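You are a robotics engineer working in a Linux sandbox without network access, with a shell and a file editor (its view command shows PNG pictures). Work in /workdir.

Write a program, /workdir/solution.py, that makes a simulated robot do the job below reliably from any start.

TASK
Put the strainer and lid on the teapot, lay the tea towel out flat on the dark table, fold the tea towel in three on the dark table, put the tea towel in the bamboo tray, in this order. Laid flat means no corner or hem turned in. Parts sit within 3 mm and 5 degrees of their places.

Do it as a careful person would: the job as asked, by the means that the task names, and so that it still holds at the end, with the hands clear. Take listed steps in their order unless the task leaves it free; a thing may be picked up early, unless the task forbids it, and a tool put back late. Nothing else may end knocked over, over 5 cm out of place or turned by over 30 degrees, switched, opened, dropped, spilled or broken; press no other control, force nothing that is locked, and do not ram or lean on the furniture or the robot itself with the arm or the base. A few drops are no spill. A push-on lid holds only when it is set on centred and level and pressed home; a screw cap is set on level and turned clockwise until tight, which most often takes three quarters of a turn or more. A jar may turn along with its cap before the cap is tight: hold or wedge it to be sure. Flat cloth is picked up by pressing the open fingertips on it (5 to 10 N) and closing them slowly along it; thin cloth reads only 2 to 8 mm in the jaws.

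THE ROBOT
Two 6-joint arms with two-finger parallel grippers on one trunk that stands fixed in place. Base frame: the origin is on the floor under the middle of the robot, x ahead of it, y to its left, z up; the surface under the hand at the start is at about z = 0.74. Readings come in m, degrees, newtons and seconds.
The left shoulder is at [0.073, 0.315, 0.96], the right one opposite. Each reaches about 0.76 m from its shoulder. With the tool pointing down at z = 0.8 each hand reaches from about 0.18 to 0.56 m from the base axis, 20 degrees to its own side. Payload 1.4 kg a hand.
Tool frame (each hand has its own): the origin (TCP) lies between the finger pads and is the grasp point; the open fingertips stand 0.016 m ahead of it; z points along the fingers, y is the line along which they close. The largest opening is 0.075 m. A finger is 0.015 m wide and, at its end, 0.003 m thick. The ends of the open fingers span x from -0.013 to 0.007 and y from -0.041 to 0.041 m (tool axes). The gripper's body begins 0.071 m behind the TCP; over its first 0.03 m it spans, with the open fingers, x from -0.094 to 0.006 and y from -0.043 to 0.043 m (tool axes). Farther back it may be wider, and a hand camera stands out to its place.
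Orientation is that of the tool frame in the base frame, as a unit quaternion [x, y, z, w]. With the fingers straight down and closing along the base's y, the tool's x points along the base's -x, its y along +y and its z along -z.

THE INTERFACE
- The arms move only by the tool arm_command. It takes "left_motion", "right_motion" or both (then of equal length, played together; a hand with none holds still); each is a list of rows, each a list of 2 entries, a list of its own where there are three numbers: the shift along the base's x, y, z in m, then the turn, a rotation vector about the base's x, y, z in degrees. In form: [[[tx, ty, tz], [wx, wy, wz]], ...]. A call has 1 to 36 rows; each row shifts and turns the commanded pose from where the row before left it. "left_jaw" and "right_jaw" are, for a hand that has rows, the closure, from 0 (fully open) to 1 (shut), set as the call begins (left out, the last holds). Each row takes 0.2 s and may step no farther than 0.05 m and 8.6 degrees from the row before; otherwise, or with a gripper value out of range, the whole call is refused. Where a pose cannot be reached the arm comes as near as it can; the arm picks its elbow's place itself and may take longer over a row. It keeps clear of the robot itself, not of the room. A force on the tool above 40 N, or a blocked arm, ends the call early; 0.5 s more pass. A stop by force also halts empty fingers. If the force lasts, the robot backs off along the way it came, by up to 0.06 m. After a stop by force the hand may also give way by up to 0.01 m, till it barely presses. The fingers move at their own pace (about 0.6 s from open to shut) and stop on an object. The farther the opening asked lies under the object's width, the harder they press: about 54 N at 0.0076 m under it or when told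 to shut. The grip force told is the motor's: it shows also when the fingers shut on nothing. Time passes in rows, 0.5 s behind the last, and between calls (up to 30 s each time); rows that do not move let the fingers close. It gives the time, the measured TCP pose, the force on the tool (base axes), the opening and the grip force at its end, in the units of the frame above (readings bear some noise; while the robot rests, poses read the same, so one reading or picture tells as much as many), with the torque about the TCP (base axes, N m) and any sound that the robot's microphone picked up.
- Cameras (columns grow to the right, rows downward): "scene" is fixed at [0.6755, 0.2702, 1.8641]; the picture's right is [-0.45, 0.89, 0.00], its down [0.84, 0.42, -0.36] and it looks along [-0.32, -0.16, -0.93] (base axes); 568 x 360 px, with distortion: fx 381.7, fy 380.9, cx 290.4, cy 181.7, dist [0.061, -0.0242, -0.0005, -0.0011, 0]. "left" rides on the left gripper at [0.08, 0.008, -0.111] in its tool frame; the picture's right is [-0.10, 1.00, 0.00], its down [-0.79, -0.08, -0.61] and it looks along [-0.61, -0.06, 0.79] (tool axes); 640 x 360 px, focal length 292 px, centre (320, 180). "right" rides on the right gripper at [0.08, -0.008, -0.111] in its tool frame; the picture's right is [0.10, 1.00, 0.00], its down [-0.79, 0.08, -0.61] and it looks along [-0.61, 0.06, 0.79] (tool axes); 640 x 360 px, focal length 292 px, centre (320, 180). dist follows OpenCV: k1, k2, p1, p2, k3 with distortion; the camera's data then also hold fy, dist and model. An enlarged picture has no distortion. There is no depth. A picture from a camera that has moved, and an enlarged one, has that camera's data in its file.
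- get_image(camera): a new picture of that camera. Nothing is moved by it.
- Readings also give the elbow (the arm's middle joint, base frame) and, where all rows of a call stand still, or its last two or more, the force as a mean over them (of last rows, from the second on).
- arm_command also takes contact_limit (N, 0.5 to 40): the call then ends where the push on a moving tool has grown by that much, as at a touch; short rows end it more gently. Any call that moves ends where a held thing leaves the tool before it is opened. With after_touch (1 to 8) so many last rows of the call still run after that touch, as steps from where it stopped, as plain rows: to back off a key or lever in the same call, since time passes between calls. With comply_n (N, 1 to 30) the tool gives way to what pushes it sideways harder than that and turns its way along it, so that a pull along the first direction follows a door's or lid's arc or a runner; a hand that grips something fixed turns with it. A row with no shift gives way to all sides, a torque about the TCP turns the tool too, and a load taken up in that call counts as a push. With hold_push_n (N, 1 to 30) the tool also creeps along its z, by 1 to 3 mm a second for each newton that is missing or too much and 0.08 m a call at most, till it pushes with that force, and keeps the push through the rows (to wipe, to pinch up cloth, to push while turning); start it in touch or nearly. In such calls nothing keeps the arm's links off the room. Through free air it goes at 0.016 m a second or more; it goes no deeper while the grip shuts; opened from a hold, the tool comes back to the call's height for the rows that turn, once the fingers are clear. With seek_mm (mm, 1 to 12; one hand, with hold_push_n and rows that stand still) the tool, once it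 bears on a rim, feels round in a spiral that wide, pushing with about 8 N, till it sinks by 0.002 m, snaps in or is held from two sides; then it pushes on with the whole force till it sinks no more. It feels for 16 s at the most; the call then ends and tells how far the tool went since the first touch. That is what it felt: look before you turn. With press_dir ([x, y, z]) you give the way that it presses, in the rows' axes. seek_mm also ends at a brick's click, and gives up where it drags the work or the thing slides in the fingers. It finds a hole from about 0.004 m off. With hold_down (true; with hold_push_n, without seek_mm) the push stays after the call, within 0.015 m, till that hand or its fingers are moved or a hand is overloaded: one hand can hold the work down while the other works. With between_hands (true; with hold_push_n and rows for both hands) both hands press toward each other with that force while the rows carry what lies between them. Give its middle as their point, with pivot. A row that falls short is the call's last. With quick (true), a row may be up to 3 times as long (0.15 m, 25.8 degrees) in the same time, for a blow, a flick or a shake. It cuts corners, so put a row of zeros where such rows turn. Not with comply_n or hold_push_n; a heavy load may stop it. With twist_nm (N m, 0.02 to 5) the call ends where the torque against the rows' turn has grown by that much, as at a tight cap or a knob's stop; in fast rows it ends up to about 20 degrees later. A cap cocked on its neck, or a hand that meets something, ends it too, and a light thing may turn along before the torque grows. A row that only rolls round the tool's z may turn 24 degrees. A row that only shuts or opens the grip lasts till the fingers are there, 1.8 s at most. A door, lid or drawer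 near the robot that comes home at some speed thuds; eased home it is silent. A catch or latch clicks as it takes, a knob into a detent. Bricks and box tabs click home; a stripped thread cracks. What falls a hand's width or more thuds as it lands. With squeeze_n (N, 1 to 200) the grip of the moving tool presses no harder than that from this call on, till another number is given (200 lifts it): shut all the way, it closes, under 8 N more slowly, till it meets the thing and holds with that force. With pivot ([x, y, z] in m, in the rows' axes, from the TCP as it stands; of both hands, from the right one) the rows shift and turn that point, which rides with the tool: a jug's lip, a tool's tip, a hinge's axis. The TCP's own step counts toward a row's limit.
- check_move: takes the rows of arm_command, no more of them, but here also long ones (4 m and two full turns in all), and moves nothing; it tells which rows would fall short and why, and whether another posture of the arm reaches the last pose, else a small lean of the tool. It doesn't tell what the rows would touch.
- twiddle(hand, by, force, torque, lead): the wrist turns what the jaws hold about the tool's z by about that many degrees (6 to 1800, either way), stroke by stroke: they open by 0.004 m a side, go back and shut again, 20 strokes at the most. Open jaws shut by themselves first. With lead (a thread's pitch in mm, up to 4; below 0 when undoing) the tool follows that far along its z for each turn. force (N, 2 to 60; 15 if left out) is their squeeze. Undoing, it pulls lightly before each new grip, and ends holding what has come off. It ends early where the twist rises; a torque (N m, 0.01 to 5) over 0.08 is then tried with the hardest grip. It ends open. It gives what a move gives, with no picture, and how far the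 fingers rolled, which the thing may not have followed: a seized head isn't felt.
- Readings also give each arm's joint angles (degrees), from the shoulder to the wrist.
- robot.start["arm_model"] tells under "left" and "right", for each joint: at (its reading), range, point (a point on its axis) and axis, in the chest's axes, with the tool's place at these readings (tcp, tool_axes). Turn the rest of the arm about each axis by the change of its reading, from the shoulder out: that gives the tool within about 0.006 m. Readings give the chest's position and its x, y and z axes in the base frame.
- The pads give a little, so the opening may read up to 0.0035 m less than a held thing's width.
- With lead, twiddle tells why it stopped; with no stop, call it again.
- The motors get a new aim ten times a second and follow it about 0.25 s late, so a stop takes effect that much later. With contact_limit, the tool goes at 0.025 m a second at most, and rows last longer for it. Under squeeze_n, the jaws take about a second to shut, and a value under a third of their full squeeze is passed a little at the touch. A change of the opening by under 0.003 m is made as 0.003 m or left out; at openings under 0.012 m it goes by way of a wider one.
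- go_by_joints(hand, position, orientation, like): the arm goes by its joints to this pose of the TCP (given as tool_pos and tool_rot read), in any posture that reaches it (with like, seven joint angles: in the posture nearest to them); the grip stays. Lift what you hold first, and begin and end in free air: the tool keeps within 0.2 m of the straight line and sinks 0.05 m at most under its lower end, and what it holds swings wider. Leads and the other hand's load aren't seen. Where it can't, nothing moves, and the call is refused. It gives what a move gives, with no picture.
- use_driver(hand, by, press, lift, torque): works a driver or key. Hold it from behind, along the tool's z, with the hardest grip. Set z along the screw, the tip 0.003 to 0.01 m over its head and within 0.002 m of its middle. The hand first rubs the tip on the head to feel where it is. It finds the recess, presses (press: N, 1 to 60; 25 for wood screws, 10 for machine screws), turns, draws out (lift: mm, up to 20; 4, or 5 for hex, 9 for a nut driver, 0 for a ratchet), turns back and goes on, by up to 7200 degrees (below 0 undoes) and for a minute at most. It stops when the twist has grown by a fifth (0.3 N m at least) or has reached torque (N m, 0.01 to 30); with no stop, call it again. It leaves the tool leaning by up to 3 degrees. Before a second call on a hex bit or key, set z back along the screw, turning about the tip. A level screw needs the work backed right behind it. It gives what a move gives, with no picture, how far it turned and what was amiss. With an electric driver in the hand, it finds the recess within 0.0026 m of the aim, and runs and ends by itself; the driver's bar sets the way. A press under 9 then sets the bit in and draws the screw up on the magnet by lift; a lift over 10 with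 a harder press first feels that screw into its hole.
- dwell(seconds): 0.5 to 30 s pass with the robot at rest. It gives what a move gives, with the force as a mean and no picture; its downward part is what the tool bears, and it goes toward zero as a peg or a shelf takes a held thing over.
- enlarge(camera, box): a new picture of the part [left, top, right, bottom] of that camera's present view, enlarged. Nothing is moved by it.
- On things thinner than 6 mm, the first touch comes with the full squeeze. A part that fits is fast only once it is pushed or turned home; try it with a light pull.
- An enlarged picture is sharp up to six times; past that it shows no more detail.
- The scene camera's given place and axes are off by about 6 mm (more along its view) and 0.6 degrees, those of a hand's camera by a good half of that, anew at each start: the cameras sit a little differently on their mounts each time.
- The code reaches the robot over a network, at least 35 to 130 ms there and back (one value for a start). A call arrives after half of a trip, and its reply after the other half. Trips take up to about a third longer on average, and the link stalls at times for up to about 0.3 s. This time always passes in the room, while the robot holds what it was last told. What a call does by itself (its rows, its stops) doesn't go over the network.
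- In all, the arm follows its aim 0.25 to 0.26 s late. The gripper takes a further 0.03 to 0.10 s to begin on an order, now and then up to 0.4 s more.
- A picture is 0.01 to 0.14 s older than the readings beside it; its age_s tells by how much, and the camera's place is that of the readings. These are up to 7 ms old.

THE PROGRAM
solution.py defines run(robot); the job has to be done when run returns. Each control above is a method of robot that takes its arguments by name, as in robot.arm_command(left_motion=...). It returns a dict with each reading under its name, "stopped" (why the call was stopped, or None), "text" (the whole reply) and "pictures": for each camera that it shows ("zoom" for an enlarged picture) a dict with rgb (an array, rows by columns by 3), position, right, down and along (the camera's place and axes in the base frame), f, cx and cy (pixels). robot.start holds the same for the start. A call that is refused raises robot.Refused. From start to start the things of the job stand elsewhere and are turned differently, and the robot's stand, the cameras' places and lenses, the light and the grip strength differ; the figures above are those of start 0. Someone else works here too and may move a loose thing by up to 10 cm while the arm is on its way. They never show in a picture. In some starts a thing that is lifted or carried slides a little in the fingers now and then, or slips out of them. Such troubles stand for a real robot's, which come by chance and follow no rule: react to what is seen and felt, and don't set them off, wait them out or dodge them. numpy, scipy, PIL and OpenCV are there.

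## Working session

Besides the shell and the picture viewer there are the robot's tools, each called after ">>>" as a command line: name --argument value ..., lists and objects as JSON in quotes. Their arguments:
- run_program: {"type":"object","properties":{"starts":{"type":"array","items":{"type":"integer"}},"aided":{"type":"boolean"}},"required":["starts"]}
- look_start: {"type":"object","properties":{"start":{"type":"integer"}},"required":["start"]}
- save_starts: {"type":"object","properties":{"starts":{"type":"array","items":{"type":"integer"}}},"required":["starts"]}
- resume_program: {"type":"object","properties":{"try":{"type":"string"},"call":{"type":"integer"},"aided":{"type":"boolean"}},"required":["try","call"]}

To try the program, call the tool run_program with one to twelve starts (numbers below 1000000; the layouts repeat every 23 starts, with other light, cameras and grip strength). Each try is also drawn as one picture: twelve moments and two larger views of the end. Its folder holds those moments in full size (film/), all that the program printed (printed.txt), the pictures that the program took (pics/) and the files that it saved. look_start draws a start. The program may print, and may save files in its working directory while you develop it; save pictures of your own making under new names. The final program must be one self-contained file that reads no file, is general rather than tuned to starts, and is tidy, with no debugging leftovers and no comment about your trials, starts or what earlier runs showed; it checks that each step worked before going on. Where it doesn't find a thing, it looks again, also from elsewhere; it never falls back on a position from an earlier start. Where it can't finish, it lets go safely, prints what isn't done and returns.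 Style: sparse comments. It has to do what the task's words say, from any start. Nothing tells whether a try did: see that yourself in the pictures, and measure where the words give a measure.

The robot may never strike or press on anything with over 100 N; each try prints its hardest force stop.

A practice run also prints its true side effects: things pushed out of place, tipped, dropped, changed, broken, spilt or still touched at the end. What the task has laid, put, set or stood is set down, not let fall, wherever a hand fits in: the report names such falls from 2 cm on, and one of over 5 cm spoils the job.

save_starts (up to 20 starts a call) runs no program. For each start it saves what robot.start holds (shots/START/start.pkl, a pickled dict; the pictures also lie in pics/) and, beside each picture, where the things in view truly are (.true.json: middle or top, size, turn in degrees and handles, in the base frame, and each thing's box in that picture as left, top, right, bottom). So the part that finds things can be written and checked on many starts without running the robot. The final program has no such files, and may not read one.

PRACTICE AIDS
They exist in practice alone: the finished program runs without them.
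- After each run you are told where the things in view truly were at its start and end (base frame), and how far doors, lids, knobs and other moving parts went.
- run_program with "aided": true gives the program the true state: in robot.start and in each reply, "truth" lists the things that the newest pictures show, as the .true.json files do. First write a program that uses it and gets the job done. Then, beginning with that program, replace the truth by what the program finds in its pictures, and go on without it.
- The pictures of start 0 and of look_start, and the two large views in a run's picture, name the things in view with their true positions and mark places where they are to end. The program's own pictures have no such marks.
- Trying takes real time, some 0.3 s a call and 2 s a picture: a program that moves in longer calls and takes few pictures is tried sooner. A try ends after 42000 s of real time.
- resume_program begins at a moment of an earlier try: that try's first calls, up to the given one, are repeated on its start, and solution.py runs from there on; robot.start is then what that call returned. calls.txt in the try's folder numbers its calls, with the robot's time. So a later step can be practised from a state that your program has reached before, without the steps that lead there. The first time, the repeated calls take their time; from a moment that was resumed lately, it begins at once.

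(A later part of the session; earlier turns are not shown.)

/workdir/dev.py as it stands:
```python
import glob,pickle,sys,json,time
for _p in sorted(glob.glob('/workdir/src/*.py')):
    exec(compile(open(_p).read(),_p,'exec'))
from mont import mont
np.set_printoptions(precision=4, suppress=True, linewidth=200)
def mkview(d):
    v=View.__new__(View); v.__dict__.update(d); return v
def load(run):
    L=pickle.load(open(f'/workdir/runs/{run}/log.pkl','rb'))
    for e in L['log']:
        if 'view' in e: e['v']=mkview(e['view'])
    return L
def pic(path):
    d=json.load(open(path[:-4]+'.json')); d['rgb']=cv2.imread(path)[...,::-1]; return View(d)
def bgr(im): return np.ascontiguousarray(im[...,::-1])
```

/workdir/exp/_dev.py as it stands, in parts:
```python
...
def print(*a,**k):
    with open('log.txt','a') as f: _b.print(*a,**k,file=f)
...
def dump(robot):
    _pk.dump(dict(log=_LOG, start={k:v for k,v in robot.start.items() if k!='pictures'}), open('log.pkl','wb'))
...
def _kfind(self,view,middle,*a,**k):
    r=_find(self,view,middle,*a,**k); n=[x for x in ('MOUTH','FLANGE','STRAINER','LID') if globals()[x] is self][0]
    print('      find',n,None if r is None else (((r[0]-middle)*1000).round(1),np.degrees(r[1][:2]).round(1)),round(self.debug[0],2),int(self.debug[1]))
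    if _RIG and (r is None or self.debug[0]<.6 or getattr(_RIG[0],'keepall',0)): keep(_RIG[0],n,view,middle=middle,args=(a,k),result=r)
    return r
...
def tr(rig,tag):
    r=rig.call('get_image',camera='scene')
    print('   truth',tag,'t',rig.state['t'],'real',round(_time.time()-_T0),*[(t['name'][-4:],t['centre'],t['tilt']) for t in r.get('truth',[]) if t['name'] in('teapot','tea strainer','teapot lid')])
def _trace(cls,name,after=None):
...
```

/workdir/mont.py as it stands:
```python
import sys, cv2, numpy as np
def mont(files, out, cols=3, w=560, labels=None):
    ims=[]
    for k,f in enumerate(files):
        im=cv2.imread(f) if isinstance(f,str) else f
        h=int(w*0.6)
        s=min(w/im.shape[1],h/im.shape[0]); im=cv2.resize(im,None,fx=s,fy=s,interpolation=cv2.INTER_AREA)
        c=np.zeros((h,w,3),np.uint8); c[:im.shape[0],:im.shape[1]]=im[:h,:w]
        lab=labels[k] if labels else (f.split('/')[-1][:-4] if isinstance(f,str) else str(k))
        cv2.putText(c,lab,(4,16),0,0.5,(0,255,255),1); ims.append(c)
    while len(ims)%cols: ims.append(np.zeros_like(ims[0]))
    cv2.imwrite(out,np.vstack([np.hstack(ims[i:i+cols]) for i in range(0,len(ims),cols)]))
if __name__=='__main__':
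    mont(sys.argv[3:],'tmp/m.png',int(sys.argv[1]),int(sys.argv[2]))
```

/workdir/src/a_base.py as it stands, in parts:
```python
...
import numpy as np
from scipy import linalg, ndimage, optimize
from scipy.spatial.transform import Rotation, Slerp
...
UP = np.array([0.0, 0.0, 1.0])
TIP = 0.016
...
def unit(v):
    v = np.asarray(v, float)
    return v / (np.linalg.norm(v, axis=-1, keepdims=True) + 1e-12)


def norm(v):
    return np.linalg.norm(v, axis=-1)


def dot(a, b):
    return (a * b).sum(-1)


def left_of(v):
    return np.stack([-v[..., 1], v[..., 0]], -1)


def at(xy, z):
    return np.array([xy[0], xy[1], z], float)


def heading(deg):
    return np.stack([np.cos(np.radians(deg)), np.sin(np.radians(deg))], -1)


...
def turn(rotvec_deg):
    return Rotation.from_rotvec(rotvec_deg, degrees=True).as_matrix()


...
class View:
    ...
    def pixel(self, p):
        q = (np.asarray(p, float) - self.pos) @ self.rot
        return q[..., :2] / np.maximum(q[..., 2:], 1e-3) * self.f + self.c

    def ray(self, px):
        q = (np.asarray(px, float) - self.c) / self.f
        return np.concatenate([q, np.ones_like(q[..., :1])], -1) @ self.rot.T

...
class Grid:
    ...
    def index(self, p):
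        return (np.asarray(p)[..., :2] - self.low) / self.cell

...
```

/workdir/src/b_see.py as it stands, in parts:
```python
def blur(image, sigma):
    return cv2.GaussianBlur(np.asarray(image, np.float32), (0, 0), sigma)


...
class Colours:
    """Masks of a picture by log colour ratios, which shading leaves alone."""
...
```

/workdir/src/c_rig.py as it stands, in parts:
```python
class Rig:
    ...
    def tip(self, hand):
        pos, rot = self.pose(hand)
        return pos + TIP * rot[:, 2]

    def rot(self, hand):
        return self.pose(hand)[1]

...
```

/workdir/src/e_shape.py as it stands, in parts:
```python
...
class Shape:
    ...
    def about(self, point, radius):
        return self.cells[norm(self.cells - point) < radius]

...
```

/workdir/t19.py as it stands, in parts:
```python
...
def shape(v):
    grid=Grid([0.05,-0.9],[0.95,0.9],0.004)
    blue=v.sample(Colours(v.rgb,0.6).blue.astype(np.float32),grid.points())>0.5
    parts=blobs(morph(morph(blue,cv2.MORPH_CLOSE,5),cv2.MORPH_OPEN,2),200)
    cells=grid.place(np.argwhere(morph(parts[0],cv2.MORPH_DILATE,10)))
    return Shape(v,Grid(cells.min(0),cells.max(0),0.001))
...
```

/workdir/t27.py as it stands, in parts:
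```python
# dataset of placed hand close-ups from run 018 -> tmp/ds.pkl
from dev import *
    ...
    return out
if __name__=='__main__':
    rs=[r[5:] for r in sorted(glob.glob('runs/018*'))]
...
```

```bash
cd /workdir && cp src/e_round.py tmp/e_round_old.py && cat > src/e_round.py <<'E'


class Round:
    """A round thing, known by its circular edges (radius, height, slope of the face) and its smooth side; in mm."""

    def __init__(self, edges, side=()):
        self.edges = np.array(edges).reshape(-1, 3) * [0.001, 0.001, 1]
        self.side = interpolate.CubicSpline(*np.array(side).T[::-1] / 1000) if len(side) else None

    def marks(self, eye, axis, count):
        """Points on the edges and on the side's outline, the tangents there, and which of them face the eye."""
        a = unit(np.cross(axis, [0.6, 0.8, 0.01]))
        out = heading(np.arange(count) * 360 / count) @ [a, np.cross(axis, a)]
        radius, height, slope = self.edges.T[..., None, None]
        points = out * radius + axis * height
        facing = dot(out * np.sin(np.radians(slope)) + axis * np.cos(np.radians(slope)), unit(eye - points)) > 0.12
        if self.side:
            h = np.linspace(*self.side.x[[0, -1]], 60)[:, None, None]
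            skin = out * self.side(h) + axis * h
            graze = abs(dot(out - axis * self.side(h, 1), unit(eye - skin)))
            points, facing = np.r_[points, [skin[graze.argmin(0), range(count)]]], np.r_[facing, [graze.min(0) < 0.04]]
        return points.reshape(-1, 3), np.tile(np.cross(axis, out), (len(points), 1)), facing.ravel()

    def cover(self, view, middle, axis):
        """The pixels that the thing hides."""
        points, along, _ = self.marks(view.pos - middle, axis, 90)
        hull = cv2.convexHull(view.pixel(middle + points + 0.001 * np.cross(along, axis)).round().astype(np.int32))
        return cv2.fillConvexPoly(np.zeros(view.rgb.shape[:2], np.uint8), hull, 1) > 0

    def trace(self, view, middle, axis, count=90):
        """The marks that face the camera: offsets from the middle, pixels and normals."""
        points, along, facing = self.marks(view.pos - middle, axis, count)
        px = view.pixel(middle + points[facing])
        return points[facing], px, unit(left_of(view.pixel(middle + points[facing] + 0.001 * along[facing]) - px))

    @staticmethod
    def slopes(view, sigma):
        """The gradients of brightness and colour, as complex numbers, relative to the brightness round about."""
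        r, g, b = blur(view.rgb, sigma).transpose(2, 0, 1)
        rises = [np.dot([1j, 1], np.stack(np.gradient(c), -2)) for c in (g, 2 * (r - b), 3 * g - 1.5 * (r + b))]
        return np.array(rises) * sigma / (blur(g, 8) + 8)

    def search(self, view, middle, axis, reach, shown):
        """A few places near a guess where many edges of the picture run along the marks."""
        slopes = self.slopes(view, max(1.2, 0.0005 * view.f[0] / norm(middle - view.pos)))
        edges = np.pad((slopes ** 2).sum(0) / ((abs(slopes) ** 2).sum(0) + 0.04 ** 2) * shown, 1)
        points, _, normal = self.trace(view, middle, axis, 36)
        span = np.arange(-reach, reach + 1e-4, 0.001)
        shifts = np.array(list(itertools.product(span, span, np.arange(-0.005, 0.0051, 0.001))))
        px = np.clip(view.pixel(middle + points + shifts[:, None]) + 1.5, 0, np.array(edges.shape[::-1]) - 1).astype(int)
        score = (edges[px[..., 1], px[..., 0]] @ (normal @ [1, -1j]) ** 2).real
        for _ in range(4):
            best = shifts[score.argmax()]
            score[norm(shifts - best) < 0.0025] = -1
            yield middle + best

    def refine(self, view, slopes, shown, start, axis, height, play):
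        """Fits the marks to the nearest edges; returns the share of them that was met, and the pose."""
        scale = view.f[0] / norm(start - view.pos)
        steps = np.linspace(-2, 2, 41)

        def read(image, px):
            return ndimage.map_coordinates(image, [px[..., 1], px[..., 0]], order=1)

        def gaps(v):
            px = view.pixel(start + v[:3] / 1000 + points @ turn([v[3], v[4], 0]).T)
            return dot(px - found, normal)[used] / max(scale * 0.0002, 0.5)

        def residual(v):
            gap = gaps(v)
            return np.r_[gap / (1 + gap ** 2) ** 0.35, (start[2] + v[2] / 1000 - height) * 1000 / play[0], v[3:] / play[1]]

        v = np.zeros(5)
        for width in (0.0008, 0.0006, 0.0004, 0.0003):
            tilt = turn([v[3], v[4], 0])
            points, px, normal = self.trace(view, start + v[:3] / 1000, tilt @ axis)
            points, visible = points @ tilt, read(shown, px) > 0.99
            line = px[:, None] + normal[:, None] * steps[:, None] * max(width * scale, 1)
            rise = norm(np.stack([(read(s, line) * (normal @ [1, -1j])[:, None]).real for s in slopes], -1))
            peak = np.pad((rise[:, 1:-1] > rise[:, :-2]) & (rise[:, 1:-1] >= rise[:, 2:]), ((0, 0), (1, 1)))
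            worth = peak * np.sqrt(rise) * (rise > 0.012) * np.exp(-steps ** 2 / 2)
            found, used = line[np.arange(len(px)), worth.argmax(1)], visible & worth.any(1)
            v = optimize.least_squares(residual, v, max_nfev=15).x
        pose = start + v[:3] / 1000, turn([v[3], v[4], 0]) @ axis
        return np.exp(-gaps(v) ** 2 / 2).sum() / max(visible.sum(), 60), pose, (found[used], gaps(v), visible.sum(), points[used], normal[used])

    def find(self, view, middle, axis=UP, reach=0.008, play=(3, 0.4), hidden=False):
        """The middle and the axis, or None; height and axis may be off by about play (mm, degrees)."""
        shown = np.pad(np.ones(np.array(view.rgb.shape[:2]) - 6), 3) * np.logical_not(hidden)
        slopes = self.slopes(view, 1.2)
        share, pose, debug = max((self.refine(view, slopes, shown, start, axis, middle[2], play)
                           for start in [middle, *self.search(view, middle, axis, reach, shown)]), key=lambda fit: fit[0])
        self.debug = share, debug[2], debug[0], debug[1], debug[3], debug[4], pose
        return pose if share > 0.45 else None


BELLY = [(31, -72), (42, -62), (48.5, -50), (50.5, -38), (48.5, -26), (42, -15), (32, -7)]
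MOUTH = Round([(27.5, 0, 0), (26, -1.3, -45)])
FLANGE = Round([(29, 0, 0), (22.6, 0, 0), (21.4, -1.2, -45), (29, -10, 90)])
STRAINER = Round([(29, 0, 0), (22.6, 0, 0), (21.4, -1.2, -45), (29, -10, 90), (24.2, -57.2, 100)])
LID = Round([(29, 0, 0), (29, -4, 90)])
E
sed -i 's/from scipy import linalg, ndimage, optimize/from scipy import interpolate, linalg, ndimage, optimize/' src/a_base.py
cat > t28.py <<'E'
# label the dataset and fit the parts; -> tmp/ds2.pkl
from dev import *
import re
from multiprocessing import Pool
D=pickle.load(open('tmp/ds.pkl','rb'))
def label(r):
    es=[e for e in D if e['run']==r]; seated=False; out=[]
    log=open(f'runs/{r}/log.txt').read()
    tr=[l for l in log.split('\n') if 'truth put' in l and '0.796' in l]
    off=None
    if tr:
        a,b=[np.array(eval(x)) for x in re.findall(r'\[.*?\]',tr[-1])[:2]]; off=(b-a)*[1,1,0]
    last=None
    for e in es:
        e['v']=mkview(e['view']); pos,rot=e['pose']; tip=pos+TIP*rot[:,2]; near=norm(tip[:2]-e['pot'])<.03; v=e['v']; e['off']=off; e['fits']={}
        def f(name,g,**k):
            R=globals()[name]; R.find(v,g,**k); e['fits'][name]=(R.debug[0],R.debug[6],R.debug[1]); return R.debug[6]
        if 50<e['w']<60:
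            e['kind']='held'; h=f('STRAINER',tip+.005*UP-.004*rot[:,2]*[1,1,0],play=(3,4)); e['hid']=h
            f('MOUTH',at(e['pot'],.816),reach=.014,hidden=STRAINER.cover(v,*h))
        elif e['w']>70 and near: e['kind']='seated'; f('FLANGE',at(e['pot'],.826),reach=.012,play=(3,3))
        elif e['w']<20:
            e['kind']='lidheld'; h=f('LID',tip-.014*UP-.004*rot[:,2]*[1,1,0],play=(3,4)); f('FLANGE',at(e['pot'],.826),reach=.012,hidden=LID.cover(v,*h))
        elif e['w']<50: e['kind']='lidseated'; f('LID',at(e['pot'],.83),reach=.012,play=(3,3))
        elif e['call']<30 or (tip[2]>.785 and tip[2]<.8) or tip[2]>.825: e['kind']='strainer'; f('STRAINER',at(tip-.004*rot[:,2],.8),reach=.016,play=(3,2))
        else: e['kind']='lid'; f('LID',at(tip-.004*rot[:,2],.7515),reach=.016,play=(3,2))
        del e['v']; out.append(e)
    return out
if __name__=='__main__':
    rs=sorted({e['run'] for e in D}); E=sum(Pool(2).map(label,rs),[]); pickle.dump(E,open('tmp/ds2.pkl','wb'))
    for r in rs:
        print(r[9:],end=' ')
        for kind in ('strainer','held','seated','lid','lidheld','lidseated'):
            es=[e for e in E if e['run']==r and e['kind']==kind]
            for n in (es[0]['fits'] if es else []): s=[e['fits'][n][0] for e in es]; print(f'{kind[:6]}.{n[0]} {min(s):.2f}-{max(s):.2f}',end=' | ')
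        print()
E
time OMP_NUM_THREADS=1 python3 t28.py
```

```text
107 strain.S 0.88-0.95 | held.S 0.35-0.77 | held.M 0.17-0.53 | 
110 strain.S 0.90-0.95 | held.S 0.73-0.76 | held.M 0.59-0.65 | seated.F 0.84-0.84 | lid.L 0.89-0.94 | lidhel.L 0.83-0.85 | lidhel.F 0.71-0.76 | lidsea.L 0.92-0.92 | 
111 strain.S 0.85-0.88 | held.S 0.79-0.81 | held.M 0.69-0.88 | seated.F 0.86-0.86 | lid.L 0.79-0.96 | lidhel.L 0.82-0.83 | lidhel.F 0.34-0.77 | lidsea.L 0.82-0.82 | 
112 strain.S 0.37-0.89 | held.S 0.76-0.78 | held.M 0.56-0.64 | seated.F 0.82-0.82 | lid.L 0.92-0.94 | lidhel.L 0.80-0.83 | lidhel.F 0.68-0.72 | lidsea.L 0.79-0.79 | 
115 strain.S 0.84-0.88 | held.S 0.74-0.78 | held.M 0.62-0.69 | seated.F 0.86-0.86 | lid.L 0.82-0.88 | lidhel.L 0.75-0.79 | lidhel.F 0.43-0.83 | lidsea.L 0.76-0.76 | 
128 strain.S 0.88-0.93 | held.S 0.74-0.74 | held.M 0.49-0.51 | seated.F 0.84-0.84 | lid.L 0.91-0.93 | lidhel.L 0.81-0.82 | lidhel.F 0.58-0.60 | lidsea.L 0.85-0.85 | 
134 strain.S 0.81-0.86 | held.S 0.77-0.78 | held.M 0.80-0.83 | seated.F 0.87-0.87 | lid.L 0.91-0.95 | lidhel.L 0.84-0.84 | lidhel.F 0.81-0.85 | lidsea.L 0.77-0.77 | 
14 strain.S 0.86-0.92 | held.S 0.71-0.75 | held.M 0.49-0.55 | seated.F 0.83-0.83 | lid.L 0.89-0.92 | lidhel.L 0.75-0.81 | lidhel.F 0.59-0.63 | lidsea.L 0.89-0.89 | 
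159 strain.S 0.84-0.86 | held.S 0.75-0.76 | held.M 0.48-0.58 | seated.F 0.80-0.80 | lid.L 0.90-0.92 | lidhel.L 0.77-0.82 | lidhel.F 0.61-0.72 | lidsea.L 0.78-0.78 | 
19 strain.S 0.86-0.88 | held.S 0.78-0.80 | held.M 0.70-0.77 | seated.F 0.89-0.89 | lid.L 0.82-0.96 | lidhel.L 0.81-0.82 | lidhel.F 0.42-0.89 | lidsea.L 0.83-0.83 | 
93 strain.S 0.87-0.94 | held.S 0.60-0.69 | held.M 0.48-0.65 | 
96 strain.S 0.90-0.95 | held.S 0.77-0.79 | held.M 0.52-0.62 | seated.F 0.83-0.83 | lid.L 0.88-0.92 | lidhel.L 0.81-0.84 | lidhel.F 0.66-0.68 | lidsea.L 0.85-0.85 | 
real	1m9.662s
user	1m46.793s
sys	0m7.303s
```

```bash
cd /workdir && cat > t29.py <<'E'
# Hough map (r,h) of rings and limbs on the pot from views with a seated flange
from dev import *
E=pickle.load(open('tmp/ds2.pkl','rb'))
V=[]
for e in E:
    if 'FLANGE' in e['fits'] and e['fits']['FLANGE'][0]>.57 and e['off'] is not None:
        v=mkview(e['view']); m,a=e['fits']['FLANGE'][1]; hid=FLANGE.cover(v,m,a)
        if 'LID' in e['fits']: hid|=LID.cover(v,*e['fits']['LID'][1])
        V.append((e,v,m-.010*a-e['off'],a,hid))
print(len(V))
def green(v):
    c=Colours(v.rgb,.8); return c.leafy
# visual hull: per h, the radius at which the limb lies
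prof=np.array(BELLY,float); knots=np.array([-72,-64,-54,-44,-34,-24,-15,-9.]); r0=interpolate.CubicSpline(prof[:,1],prof[:,0])(knots)
S=[(Round.slopes(v,1.2),np.pad(np.ones(np.array(v.rgb.shape[:2])-6),3)*~hid) for e,v,m,a,hid in V]
rd=lambda im,px: ndimage.map_coordinates(im,[px[...,1],px[...,0]],order=1)
r=r0.copy()
for width in (5,3,2,1,.6,.6):
    B=Round([],np.c_[r,knots]); A=[];b=[];I=[]
    for i,((e,v,m,a,hid),(sl,sh)) in enumerate(zip(V,S)):
        p,px,n=B.trace(v,m,a,120); sc=v.f[0]/norm(m+p-v.pos)/1000
        outw=unit(p-np.outer(p@a,a)); dn=dot(v.pixel(m+p+.001*outw)-px,n); n=n*np.sign(dn)[:,None]; dn=abs(dn)
        st=np.linspace(-2,2,61); line=px[:,None]+n[:,None]*(st[None,:,None]*width*sc[:,None,None])
        rise=-(rd(sl[2],line)*(n@[1,-1j])[:,None]).real
        k=(rise*np.exp(-st**2/3)).argmax(1); ok=(rise[range(len(k)),k]>.03)&(rd(sh,line).min(1)>.99)
        basis=interpolate.CubicSpline(knots,np.eye(len(knots)))(p@a*1000)
        A.append((basis*(dn/sc)[:,None])[ok]); b.append((st[k]*width)[ok]); I+= [(i,h) for h in (p@a*1000)[ok]]
    A=np.vstack(A);b=np.concatenate(b); I=np.array(I)
    f=optimize.least_squares(lambda x:np.r_[A@x-b,.3*np.diff(x,2)],np.zeros(len(r)),loss='cauchy',f_scale=.4*max(1,width/2)); r=r+f.x
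    print(width,r.round(2),len(b),np.median(abs(A@f.x-b)).round(2))
print(np.histogram(I[:,1],np.arange(-74,-4,5))[0])
print([round(float(np.median((b-A@f.x)[I[:,0]==i])),1) for i in range(len(V)) if (I[:,0]==i).any()])
pickle.dump(np.c_[r,knots],open('tmp/belly.pkl','wb'))
rs=np.arange(24,38,.2); hs=np.arange(2,-14,-.2); H=np.zeros((len(hs),len(rs))); N=H*0+1e-3
for (e,v,m,a,hid),(sl,sh) in zip(V,S):
    o=at(heading(np.arange(0,360,4.)).T,0) if 0 else np.c_[heading(np.arange(0,360,4.)),np.zeros(90)]
    o=o[o@unit((v.pos-m)*[1,1,0])>.2]
    P=m+o*rs[None,:,None,None]/1000+a*hs[:,None,None,None]/1000; px=v.pixel(P); n=unit(left_of(v.pixel(P+.001*np.cross(a,o))-px))
    w=rd(sh,px); g=abs((rd(sl[0],px)*(n@[1,-1j])).real); H+=(np.minimum(g,.04)*w).sum(-1); N+=w.sum(-1)
H=H/N*(N>100); im=cv2.resize((H/H.max()*255).astype(np.uint8),None,fx=6,fy=6,interpolation=cv2.INTER_NEAREST)
ims=[]; B=Round([],np.c_[r,knots])
for e,v,m,a,hid in V[::len(V)//3][:3]:
    x=bgr(v.rgb).copy()
    for q in B.trace(v,m,a)[1]: cv2.circle(x,tuple((q*8).astype(int)),10,(0,0,255),-1,cv2.LINE_AA,3)
    ims.append(cv2.resize(x,(480,270)))
im=cv2.cvtColor(im,cv2.COLOR_GRAY2BGR); im=np.pad(im,((0,540-im.shape[0]),(0,480-im.shape[1]),(0,0)))
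cv2.imwrite('tmp/m.png',np.hstack([im,np.vstack(ims[:2])]))
pk=(H==ndimage.maximum_filter(H,7))&(H>.4*H.max()); print([(rs[j].round(1),hs[i].round(1),H[i,j].round(3)) for i,j in np.argwhere(pk)])
E
python3 t29.py 2>&1 | sed 's/np.float64//g'
```

```text
45
5 [37.31 45.38 50.74 52.82 50.42 47.89 36.95 13.81] 1528 0.78
3 [34.46 43.13 49.1  51.72 50.24 48.04 37.32 14.06] 1581 0.64
2 [33.71 42.57 48.71 51.6  50.04 48.04 37.39 13.82] 1683 0.56
1 [36.02 44.15 49.59 51.65 50.09 48.02 36.65 11.94] 1711 0.42
0.6 [36.64 44.55 49.76 51.65 50.1  47.98 36.29 11.15] 1718 0.25
0.6 [37.12 44.84 49.83 51.65 50.09 47.96 35.94 10.31] 1733 0.24
[  0   0   0   0   0 304 239 106 116 468 500   0   0]
[-0.4, -0.3, -0.2, -0.3, -0.4, -0.4, -0.2, 0.0, 0.1, 0.2, 0.2, 0.1, -0.0, 0.1, 0.1, -0.1, 0.1, -0.8, -0.5, -0.4, -0.6, 0.0, -0.0, -0.0, 0.0, 0.0, -0.2, -0.5, -0.5, -0.1, -0.0, -0.1, -0.1, 0.0, 0.0, -0.1, 0.1, 0.0, 0.0, 0.2, 0.3, 0.3, 0.3, 0.3, 0.3]
[((31.4), (2.0), (0.011)), ((28.2), (1.0), (0.017)), ((32.2), (0.4), (0.011)), ((27.2), (-2.4), (0.016)), ((28.6), (-3.8), (0.014)), ((30.4), (-4.6), (0.012)), ((29.4), (-6.0), (0.012)), ((24.0), (-6.4), (0.018)), ((26.0), (-7.0), (0.012)), ((30.2), (-7.6), (0.012)), ((24.2), (-9.0), (0.012)), ((26.8), (-9.2), (0.014)), ((28.0), (-10.6), (0.013))]
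```

View /workdir/tmp/m.png

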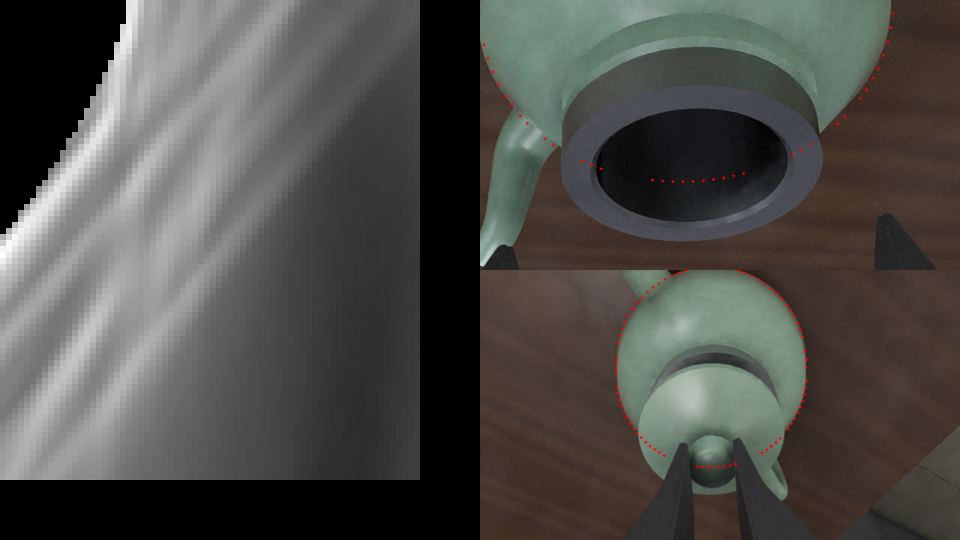

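```bash
cd /workdir && cat > t30.py <<'E'
from dev import *
E=pickle.load(open('tmp/ds2.pkl','rb'))
rd=lambda im,px: ndimage.map_coordinates(im,[px[...,1],px[...,0]],order=1)
out=[]
B=Round([],[(40,-68),(48,-55),(51,-42),(50,-32),(46.5,-22),(41,-15),(33,-8)])
for i,e in enumerate(E):
    if 'FLANGE' in e['fits'] and e['fits']['FLANGE'][0]>.57 and e['off'] is not None:
        v=mkview(e['view']); m,a=e['fits']['FLANGE'][1]; hid=FLANGE.cover(v,m,a)
        if 'LID' in e['fits']: hid|=LID.cover(v,*e['fits']['LID'][1])
        m=m-.010*a-e['off']; sl=Round.slopes(v,1.2); sh=np.pad(np.ones(np.array(v.rgb.shape[:2])-6),3)*~hid
        p,px,n=B.trace(v,m,a,180); sc=v.f[0]/norm(m+p-v.pos)/1000
        outw=unit(p-np.outer(p@a,a)); n=n*np.sign(dot(v.pixel(m+p+.001*outw)-px,n))[:,None]
        st=np.linspace(-3.5,3.5,141); line=px[:,None]+n[:,None]*(st[None,:,None]*sc[:,None,None])
        rise=-(rd(sl[2],line)*(n@[1,-1j])[:,None]).real; k=rise.argmax(1); ok=(rise.max(1)>.03)&(rd(sh,line).min(1)>.99)
        q=line[range(len(k)),k]; N=unit(np.cross(v.ray(q),v.ray(q+left_of(n)))); N*=np.sign(dot(N,outw))[:,None]
        out+=[(i,np.degrees(np.arccos(N[j]@a)),N[j]@(v.pos-m)*1000,e['kind']=='seated') for j in np.nonzero(ok)[0]]
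o=np.array(out); pickle.dump(o,open('tmp/sup.pkl','wb'))
ph=np.radians(o[:,1]); res=o[:,2]-(50.5+(-38)*np.cos(ph))
im=np.zeros((500,1000,3),np.uint8)
for y in range(-8,9,2): cv2.line(im,(0,250-y*25),(999,250-y*25),(60,60,60)); cv2.putText(im,str(y),(0,250-y*25),0,.4,(200,200,200))
for x in range(30,150,10): cv2.line(im,((x-25)*8,0),((x-25)*8,499),(60,60,60)); cv2.putText(im,str(x),((x-25)*8,495),0,.4,(200,200,200))
for (i,f,s,k),r in zip(o,res): cv2.circle(im,(int((f-25)*8),int(250-r*25)),1,(0,255,255) if k else (255,120,0),-1)
cv2.imwrite('tmp/m.png',im)
E
python3 t30.py
```

```text
(no output)
```

View /workdir/tmp/m.png

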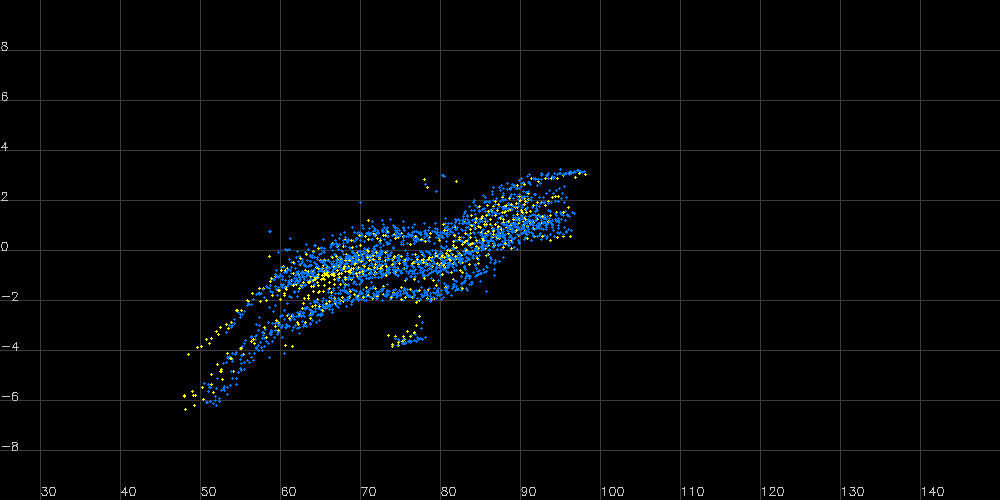

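```bash
cd /workdir && sed -i "s/out+=\[(i,np.degrees(np.arccos(N\[j\]@a)),N\[j\]@(v.pos-m)\*1000,e\['kind'\]=='seated')/out+=[(i,np.degrees(np.arccos(N[j]@a)),N[j]@(v.pos-m)*1000,e['kind']=='seated',*N[j],*unit((m-v.pos)[:2]))/; s/for (i,f,s,k),r in zip(o,res)/for (i,f,s,k,*_),r in zip(o,res)/" t30.py && python3 t30.py && cat > t31.py <<'E'
from dev import *
E=pickle.load(open('tmp/ds2.pkl','rb')); o=pickle.load(open('tmp/sup.pkl','rb'))
ph=np.radians(o[:,1]); N=o[:,4:7]; runs=sorted({E[int(i)]['run'] for i in o[:,0]}); ri=np.array([runs.index(E[int(i)]['run']) for i in o[:,0]])
def sup(x): return (x[:,0]*np.sin(ph)[:,None]+x[:,1]*np.cos(ph)[:,None]).max(1)
x0=np.array([[51.5,-42],[50,-28],[47,-22],[42,-16]])
def res(x): d=x[8:].reshape(-1,2); return np.r_[(sup(x[:8].reshape(4,2))+dot(N[:,:2],d[ri])-o[:,2])/.3,d.ravel()/.15]
f=optimize.least_squares(res,np.r_[x0.ravel(),np.zeros(2*len(runs))],loss='soft_l1'); X=f.x[:8].reshape(4,2); print(X.round(2),np.median(abs(f.fun))*.3)
s=sup(X); last=None
for i in np.unique(o[:,0]):
    k=o[:,0]==i; e=E[int(i)]; g=optimize.least_squares(lambda d:(s[k]+N[k,:2]@d-o[k,2])/.3,[0,0],loss='cauchy'); u=o[k][0,7:9]
    if e['run']!=last: print('\n',e['run'][9:],(e['off'][:2]*1000).round(),'elev',round(np.degrees(np.arccos(norm(unit(e['fits']['FLANGE'][1][0]-e['view']['pos'])[:2])))),end=': ')
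    last=e['run']; print(f"({g.x@u:.1f},{g.x@left_of(u):.1f};{np.degrees(e['fits']['FLANGE'][1][1][:2])@u:.1f},{np.degrees(e['fits']['FLANGE'][1][1][:2])@left_of(u):.1f})",end=' ')
E
python3 t31.py
```

```text
[[ 51.79 -45.01]
 [ 48.18 -24.59]
 [ 33.41 -35.17]
 [ 41.04 -15.71]] 0.13303431218645478

 110 [ 0. -1.] elev 34: (-2.5,-0.6;-0.5,0.2) (-3.0,-0.5;-0.6,0.1) (-2.8,-0.7;-0.6,0.0) (-3.0,-0.6;-0.6,0.0) (-2.8,-0.6;-0.5,0.1) (-2.9,-0.6;-0.7,0.1) (-3.2,-0.7;-0.7,-0.1) 
 111 [2. 0.] elev 63: (0.1,0.3;-0.8,0.1) (-0.0,0.3;-0.8,-0.0) 
 112 [0. 0.] elev 52: (-0.8,-1.0;-0.4,0.1) (-0.6,-1.3;-0.3,-0.2) (-0.7,-1.3;-0.4,-0.2) (-0.7,-1.2;-0.5,-0.1) (-0.7,-1.2;-0.5,-0.1) 
 115 [-1.  0.] elev 61: (-0.4,0.1;-0.1,0.0) (-0.0,0.2;-0.1,-0.1) (-0.5,0.4;-0.2,-0.2) 
 128 [2. 1.] elev 35: (0.4,1.2;-0.4,-0.3) (-0.1,1.1;-0.6,-0.3) (0.8,1.3;-0.4,-0.2) (0.0,1.1;-0.5,-0.3) 
 134 [0. 0.] elev 61: (-0.4,0.5;-0.2,0.1) (-0.0,0.3;0.1,-0.2) (-0.2,0.6;-0.3,0.0) (-0.1,0.5;-0.2,-0.2) 
 14 [ 2. -1.] elev 34: (0.7,-1.2;0.1,-0.1) (-0.1,-1.5;-0.4,-0.3) (-0.0,-1.2;-0.5,-0.1) (-0.1,-1.5;-0.6,-0.3) 
 159 [3. 0.] elev 50: (1.3,0.4;-0.3,0.1) (1.0,-0.1;-0.5,-0.3) (1.3,0.2;-0.3,-0.2) (1.3,0.3;-0.4,-0.1) (1.2,0.2;-0.3,-0.2) (0.8,0.0;-0.6,-0.2) (1.1,0.1;-0.5,-0.2) 
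 19 [ 1. -1.] elev 61: (-0.5,0.3;-0.5,-0.1) (-0.5,0.4;-0.5,0.1) (-0.6,0.6;-0.5,0.1) 
 96 [ 1. -2.] elev 36: (-0.2,-1.4;-0.5,-0.0) (-0.2,-1.3;-0.5,-0.1) (-0.4,-1.4;-0.6,-0.1) (0.1,-1.2;-0.5,0.2) (-0.1,-1.4;-0.5,-0.1) (-0.2,-1.2;-0.6,0.1) 
```

```bash
cd /workdir && python3 - <<'E'
from dev import *
import re
E=pickle.load(open('tmp/ds2.pkl','rb'))
for e in E:
    tr=[l for l in open(f"runs/{e['run']}/log.txt") if 'truth put' in l and '0.796' in l]
    if tr: a,b=[np.array(eval(x)) for x in re.findall(r'\[.*?\]',tr[0])[:2]]; e['off']=(b-a)*[1,1,0]
pickle.dump(E,open('tmp/ds2.pkl','wb'))
for s in (110,111,112,115,128,134,14,159,19,96):
    T=json.load(open(f'shots/{s%23}/pics/000_scene.true.json'))['things']; t=[t for t in T if t['name']=='teapot'][0]; print(s,{k:v for k,v in t.items() if k not in('name','box')})
E
python3 t30.py; sed -i "s/print(f\"({g.x@u.*/print(g.x.round(1),end=' ')/" t31.py; python3 t31.py
```

```text
110 {'centre': [0.59, 0.46, 0.778], 'size': [0.18, 0.101, 0.076], 'yaw': 143.0, 'tilt': 0, 'foot_top_z': [0.74, 0.816]}
111 {'centre': [0.418, 0.429, 0.778], 'size': [0.18, 0.101, 0.076], 'yaw': 109.0, 'tilt': 0, 'foot_top_z': [0.74, 0.816]}
112 {'centre': [0.388, 0.026, 0.778], 'size': [0.18, 0.101, 0.076], 'yaw': 160.0, 'tilt': 0, 'foot_top_z': [0.74, 0.816]}
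115 {'centre': [0.397, 0.52, 0.778], 'size': [0.18, 0.101, 0.076], 'yaw': 62.0, 'tilt': 0, 'foot_top_z': [0.74, 0.816]}
128 {'centre': [0.596, 0.303, 0.778], 'size': [0.18, 0.101, 0.076], 'yaw': 60.0, 'tilt': 0, 'foot_top_z': [0.74, 0.816]}
134 {'centre': [0.418, 0.429, 0.778], 'size': [0.18, 0.101, 0.076], 'yaw': 109.0, 'tilt': 0, 'foot_top_z': [0.74, 0.816]}
14 {'centre': [0.555, 0.221, 0.778], 'size': [0.18, 0.101, 0.076], 'yaw': -72.0, 'tilt': 0, 'foot_top_z': [0.74, 0.816]}
159 {'centre': [0.468, 0.095, 0.778], 'size': [0.18, 0.101, 0.076], 'yaw': -16.0, 'tilt': 0, 'foot_top_z': [0.74, 0.816]}
19 {'centre': [0.418, 0.429, 0.778], 'size': [0.18, 0.101, 0.076], 'yaw': 109.0, 'tilt': 0, 'foot_top_z': [0.74, 0.816]}
96 {'centre': [0.627, 0.152, 0.778], 'size': [0.18, 0.101, 0.076], 'yaw': -147.0, 'tilt': 0, 'foot_top_z': [0.74, 0.816]}
[[ 51.8  -45.28]
 [ 50.3  -35.39]
 [ 48.11 -24.43]
 [ 41.48 -16.22]] 0.1319198411639917

 110 [2. 0.] elev 34: [-0.1 -0.1] [-0.6 -0.2] [-0.5 -0.3] [-0.6 -0.2] [-0.4 -0.1] [-0.7 -0.2] [-0.7 -0.3] 
 111 [2. 0.] elev 63: [-0.   0.3] [-0.1  0.3] 
 112 [0. 0.] elev 52: [-1.2 -0.3] [-1.3 -0.6] [-1.3 -0.6] [-1.3 -0.5] [-1.2 -0.6] 
 115 [-1.  0.] elev 61: [-0.4 -0.1] [-0.1  0.1] [-0.6  0.1] 
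 128 [2. 0.] elev 35: [0.4 0.2] [-0.1  0.1] [0.8 0.2] [0.  0.1] 
 134 [0. 0.] elev 61: [-0.5  0.3] [-0.1  0.3] [-0.3  0.5] [-0.3  0.4] 
 14 [ 2. -1.] elev 34: [ 0.3 -1.3] [-0.4 -1.5] [-0.4 -1.2] [-0.5 -1.4] 
 159 [3. 0.] elev 50: [ 1.4 -0.3] [ 0.9 -0.6] [ 1.3 -0.5] [ 1.3 -0.4] [ 1.2 -0.4] [ 0.7 -0.4] [ 1.  -0.5] 
 19 [ 1. -1.] elev 61: [-0.5  0.2] [-0.6  0.3] [-0.8  0.4] 
 96 [ 1. -2.] elev 36: [-0.6 -1.2] [-0.7 -1.1] [-0.9 -1.1] [-0.4 -1.1] [-0.6 -1.2] [-0.6 -1.1] 
```

```bash
cd /workdir && sed -n 3,26p runs/018_start93/log.txt | cut -c1-150; sed -n 9,20p runs/018_start93/moves.txt | cut -c1-200;  sed -n 3,24p runs/018_start107/log.txt | cut -c1-150
```

```text
      find STRAINER (array([-0.9,  4.6,  1.1]), array([-0.2, -0. ])) 0.67 280
      find STRAINER (array([-0.6,  1. , -0.1]), array([-0.1,  0. ])) 0.78 270
    SHUT l z=0.797 F=3 lean=38 open=75 w=56.8 
   take -> [0.4785 0.1896 0.8011] t 33.1
      find STRAINER (array([-0.2, -1. , -0. ]), array([ 0.5, -0.8])) 0.47 301
      find MOUTH (array([1.7, 2.2, 2. ]), array([ 0.1, -0.1])) 0.46 76
      find STRAINER (array([ 0. , -0.1, -0. ]), array([0.4, 0.1])) 0.5 301
      find MOUTH (array([-0.4, -0.4,  0.8]), array([ 0.1, -0.5])) 0.5 79
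      find STRAINER (array([-0.1,  0.1,  0.1]), array([0.4, 0.2])) 0.5 301
      find MOUTH (array([-0.3, -0.5,  0.5]), array([ 0.1, -0.6])) 0.52 81
      find STRAINER (array([-0., -0., -0.]), array([ 0.2, -0. ])) 0.46 301
      find MOUTH (array([ 0.3, -0.2, -0.1]), array([-0.2, -0.2])) 0.5 72
      find STRAINER (array([ 0.1,  0. , -0.1]), array([ 0. , -0.3])) 0.45 301
      find MOUTH (array([-0.4, -1.7, -1. ]), array([ 0.1, -0.2])) 0.54 67
   align -> (array([0.6347, 0.1442, 0.894 ]), array([0.6344, 0.1439, 0.8182])) t 45.5
   insert -> False t 47.7
      find STRAINER None 0.44 302
      find STRAINER None 0.36 300
      find STRAINER None 0.34 304
      find STRAINER None 0.44 116
      find STRAINER None 0.38 307
   align -> None t 49.7
   survey -> None t 59.1
     {'strainer': array([0.742, 0.562, 0.8  ]), 'lid': array([0.3184, 0.1623, 0.775 ])} [0.6336 0.1441]
25 n=9 dt=2.6 | l tip=[0.634 0.142 0.883] lag=[0. 1. 1.] z=[ 0.6 -0.2 -0.8] F=[-12.   3.  -2.] w=56.8/28 
28 n=1 dt=3.4 | l tip=[0.636 0.147 0.883] lag=[-0. -1.  3.] z=[ 0.6 -0.2 -0.8] F=[ 8. -2. -1.] w=56.8/28 
30 n=1 dt=2.1 | l tip=[0.635 0.147 0.883] lag=[ 1. -2.  7.] z=[ 0.6 -0.2 -0.8] F=[12. -3.  0.] w=56.8/28 
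32 n=1 dt=2.1 | l tip=[0.636 0.145 0.888] lag=[ 0. -2.  7.] z=[ 0.6 -0.2 -0.8] F=[-3.  1. -2.] w=56.8/28 
34 n=1 dt=2.2 | l tip=[0.635 0.144 0.889] lag=[ 0. -2.  5.] z=[ 0.6 -0.2 -0.8] F=[-5.  1. -1.] w=56.8/28 
36 n=2 dt=2.2 | l tip=[0.637 0.143 0.872] lag=[-1. -2. -3.] z=[ 0.6 -0.2 -0.8] F=[13. -2.  1.] w=56.8/28 
37 n=2 dt=1.1 | l tip=[0.634 0.144 0.89 ] lag=[ 3. -1. 12.] z=[ 0.6 -0.2 -0.8] F=[-1.  1. -2.] w=56.8/28 
38 n=1 dt=0.9 | l tip=[0.634 0.144 0.88 ] lag=[ 0. -0.  4.] z=[ 0.6 -0.2 -0.8] F=[ 5. -1.  2.] w=56.8/28 
41 n=2 dt=5.5 | l tip=[0.633 0.144 0.895] lag=[ 2. -1.  7.] z=[ 0.6 -0.2 -0.8] F=[-6.  2. -3.] w=56.8/28 
42 n=15 dt=3.9 | l tip=[0.195 0.532 0.972] lag=[-1.  2. -2.] z=[-0. -0. -1.] F=[ 2. -0.  2.] w=56.8/28 | r tip=[ 0.195 -0.533  0.968] lag=[ 1. -1.  1.] z=[ 0.  0. -1.] F=[-0.  1. -0.] w=75.1/0 
45 n=20 dt=5.9 | l tip=[0.631 0.145 0.883] lag=[ 3. -2.  1.] z=[ 0.6 -0.2 -0.8] F=[10. -2.  1.] w=56.8/28 
48 n=1 dt=3.0 | l tip=[0.636 0.143 0.887] lag=[-1.  0.  1.] z=[ 0.6 -0.2 -0.8] F=[-7.  2. -2.] w=56.8/28 
      find STRAINER (array([-0.1,  3.8, -2.9]), array([-0.2,  0.1])) 0.68 287
      find STRAINER (array([-1.3,  0.5,  0.3]), array([-0.1,  0.1])) 0.81 273
      find STRAINER (array([-0.2, -0.3, -0.1]), array([-0. ,  0.1])) 0.84 273
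    SHUT l z=0.792 F=1 lean=30 open=75 w=55.3 
   take -> [0.3145 0.134  0.7972] t 32.9
      find STRAINER (array([ 2.5, -1.2, -0.2]), array([-0.1, -1.5])) 0.6 302
      find MOUTH None 0.4 88
   align -> None t 36.2
   survey -> None t 43.0
     {'strainer': array([0.232, 0.418, 0.8  ]), 'lid': array([0.3229, 0.0028, 0.775 ])} [0.6003 0.0752]
   truth survey t 43.0 real 227 ('apot', [0.602, 0.08, 0.778], 0) ('iner', [0.187, 0.525, 0.945], 24) (' lid', [0.32, 0.002, 0.757], 0)
      find STRAINER None 0.33 305
      find STRAINER None 0.28 300
      find STRAINER (array([ 4.6, -2. , -2.8]), array([-5.5,  3.2])) 0.54 307
      find MOUTH None 0.41 108
   align -> None t 49.2
   survey -> None t 57.3
     {'strainer': array([0.746, 0.49 , 0.8  ]), 'lid': array([0.3244, 0.0019, 0.775 ])} [0.6005 0.0751]
   truth survey t 57.3 real 298 ('apot', [0.602, 0.08, 0.778], 0) ('iner', [0.186, 0.527, 0.945], 24) (' lid', [0.32, 0.002, 0.757], 0)
      find STRAINER None 0.28 303
      find STRAINER None 0.29 301
      find STRAINER (array([ 4.6, -1.9, -2.7]), array([-5.6,  3.5])) 0.55 307
```

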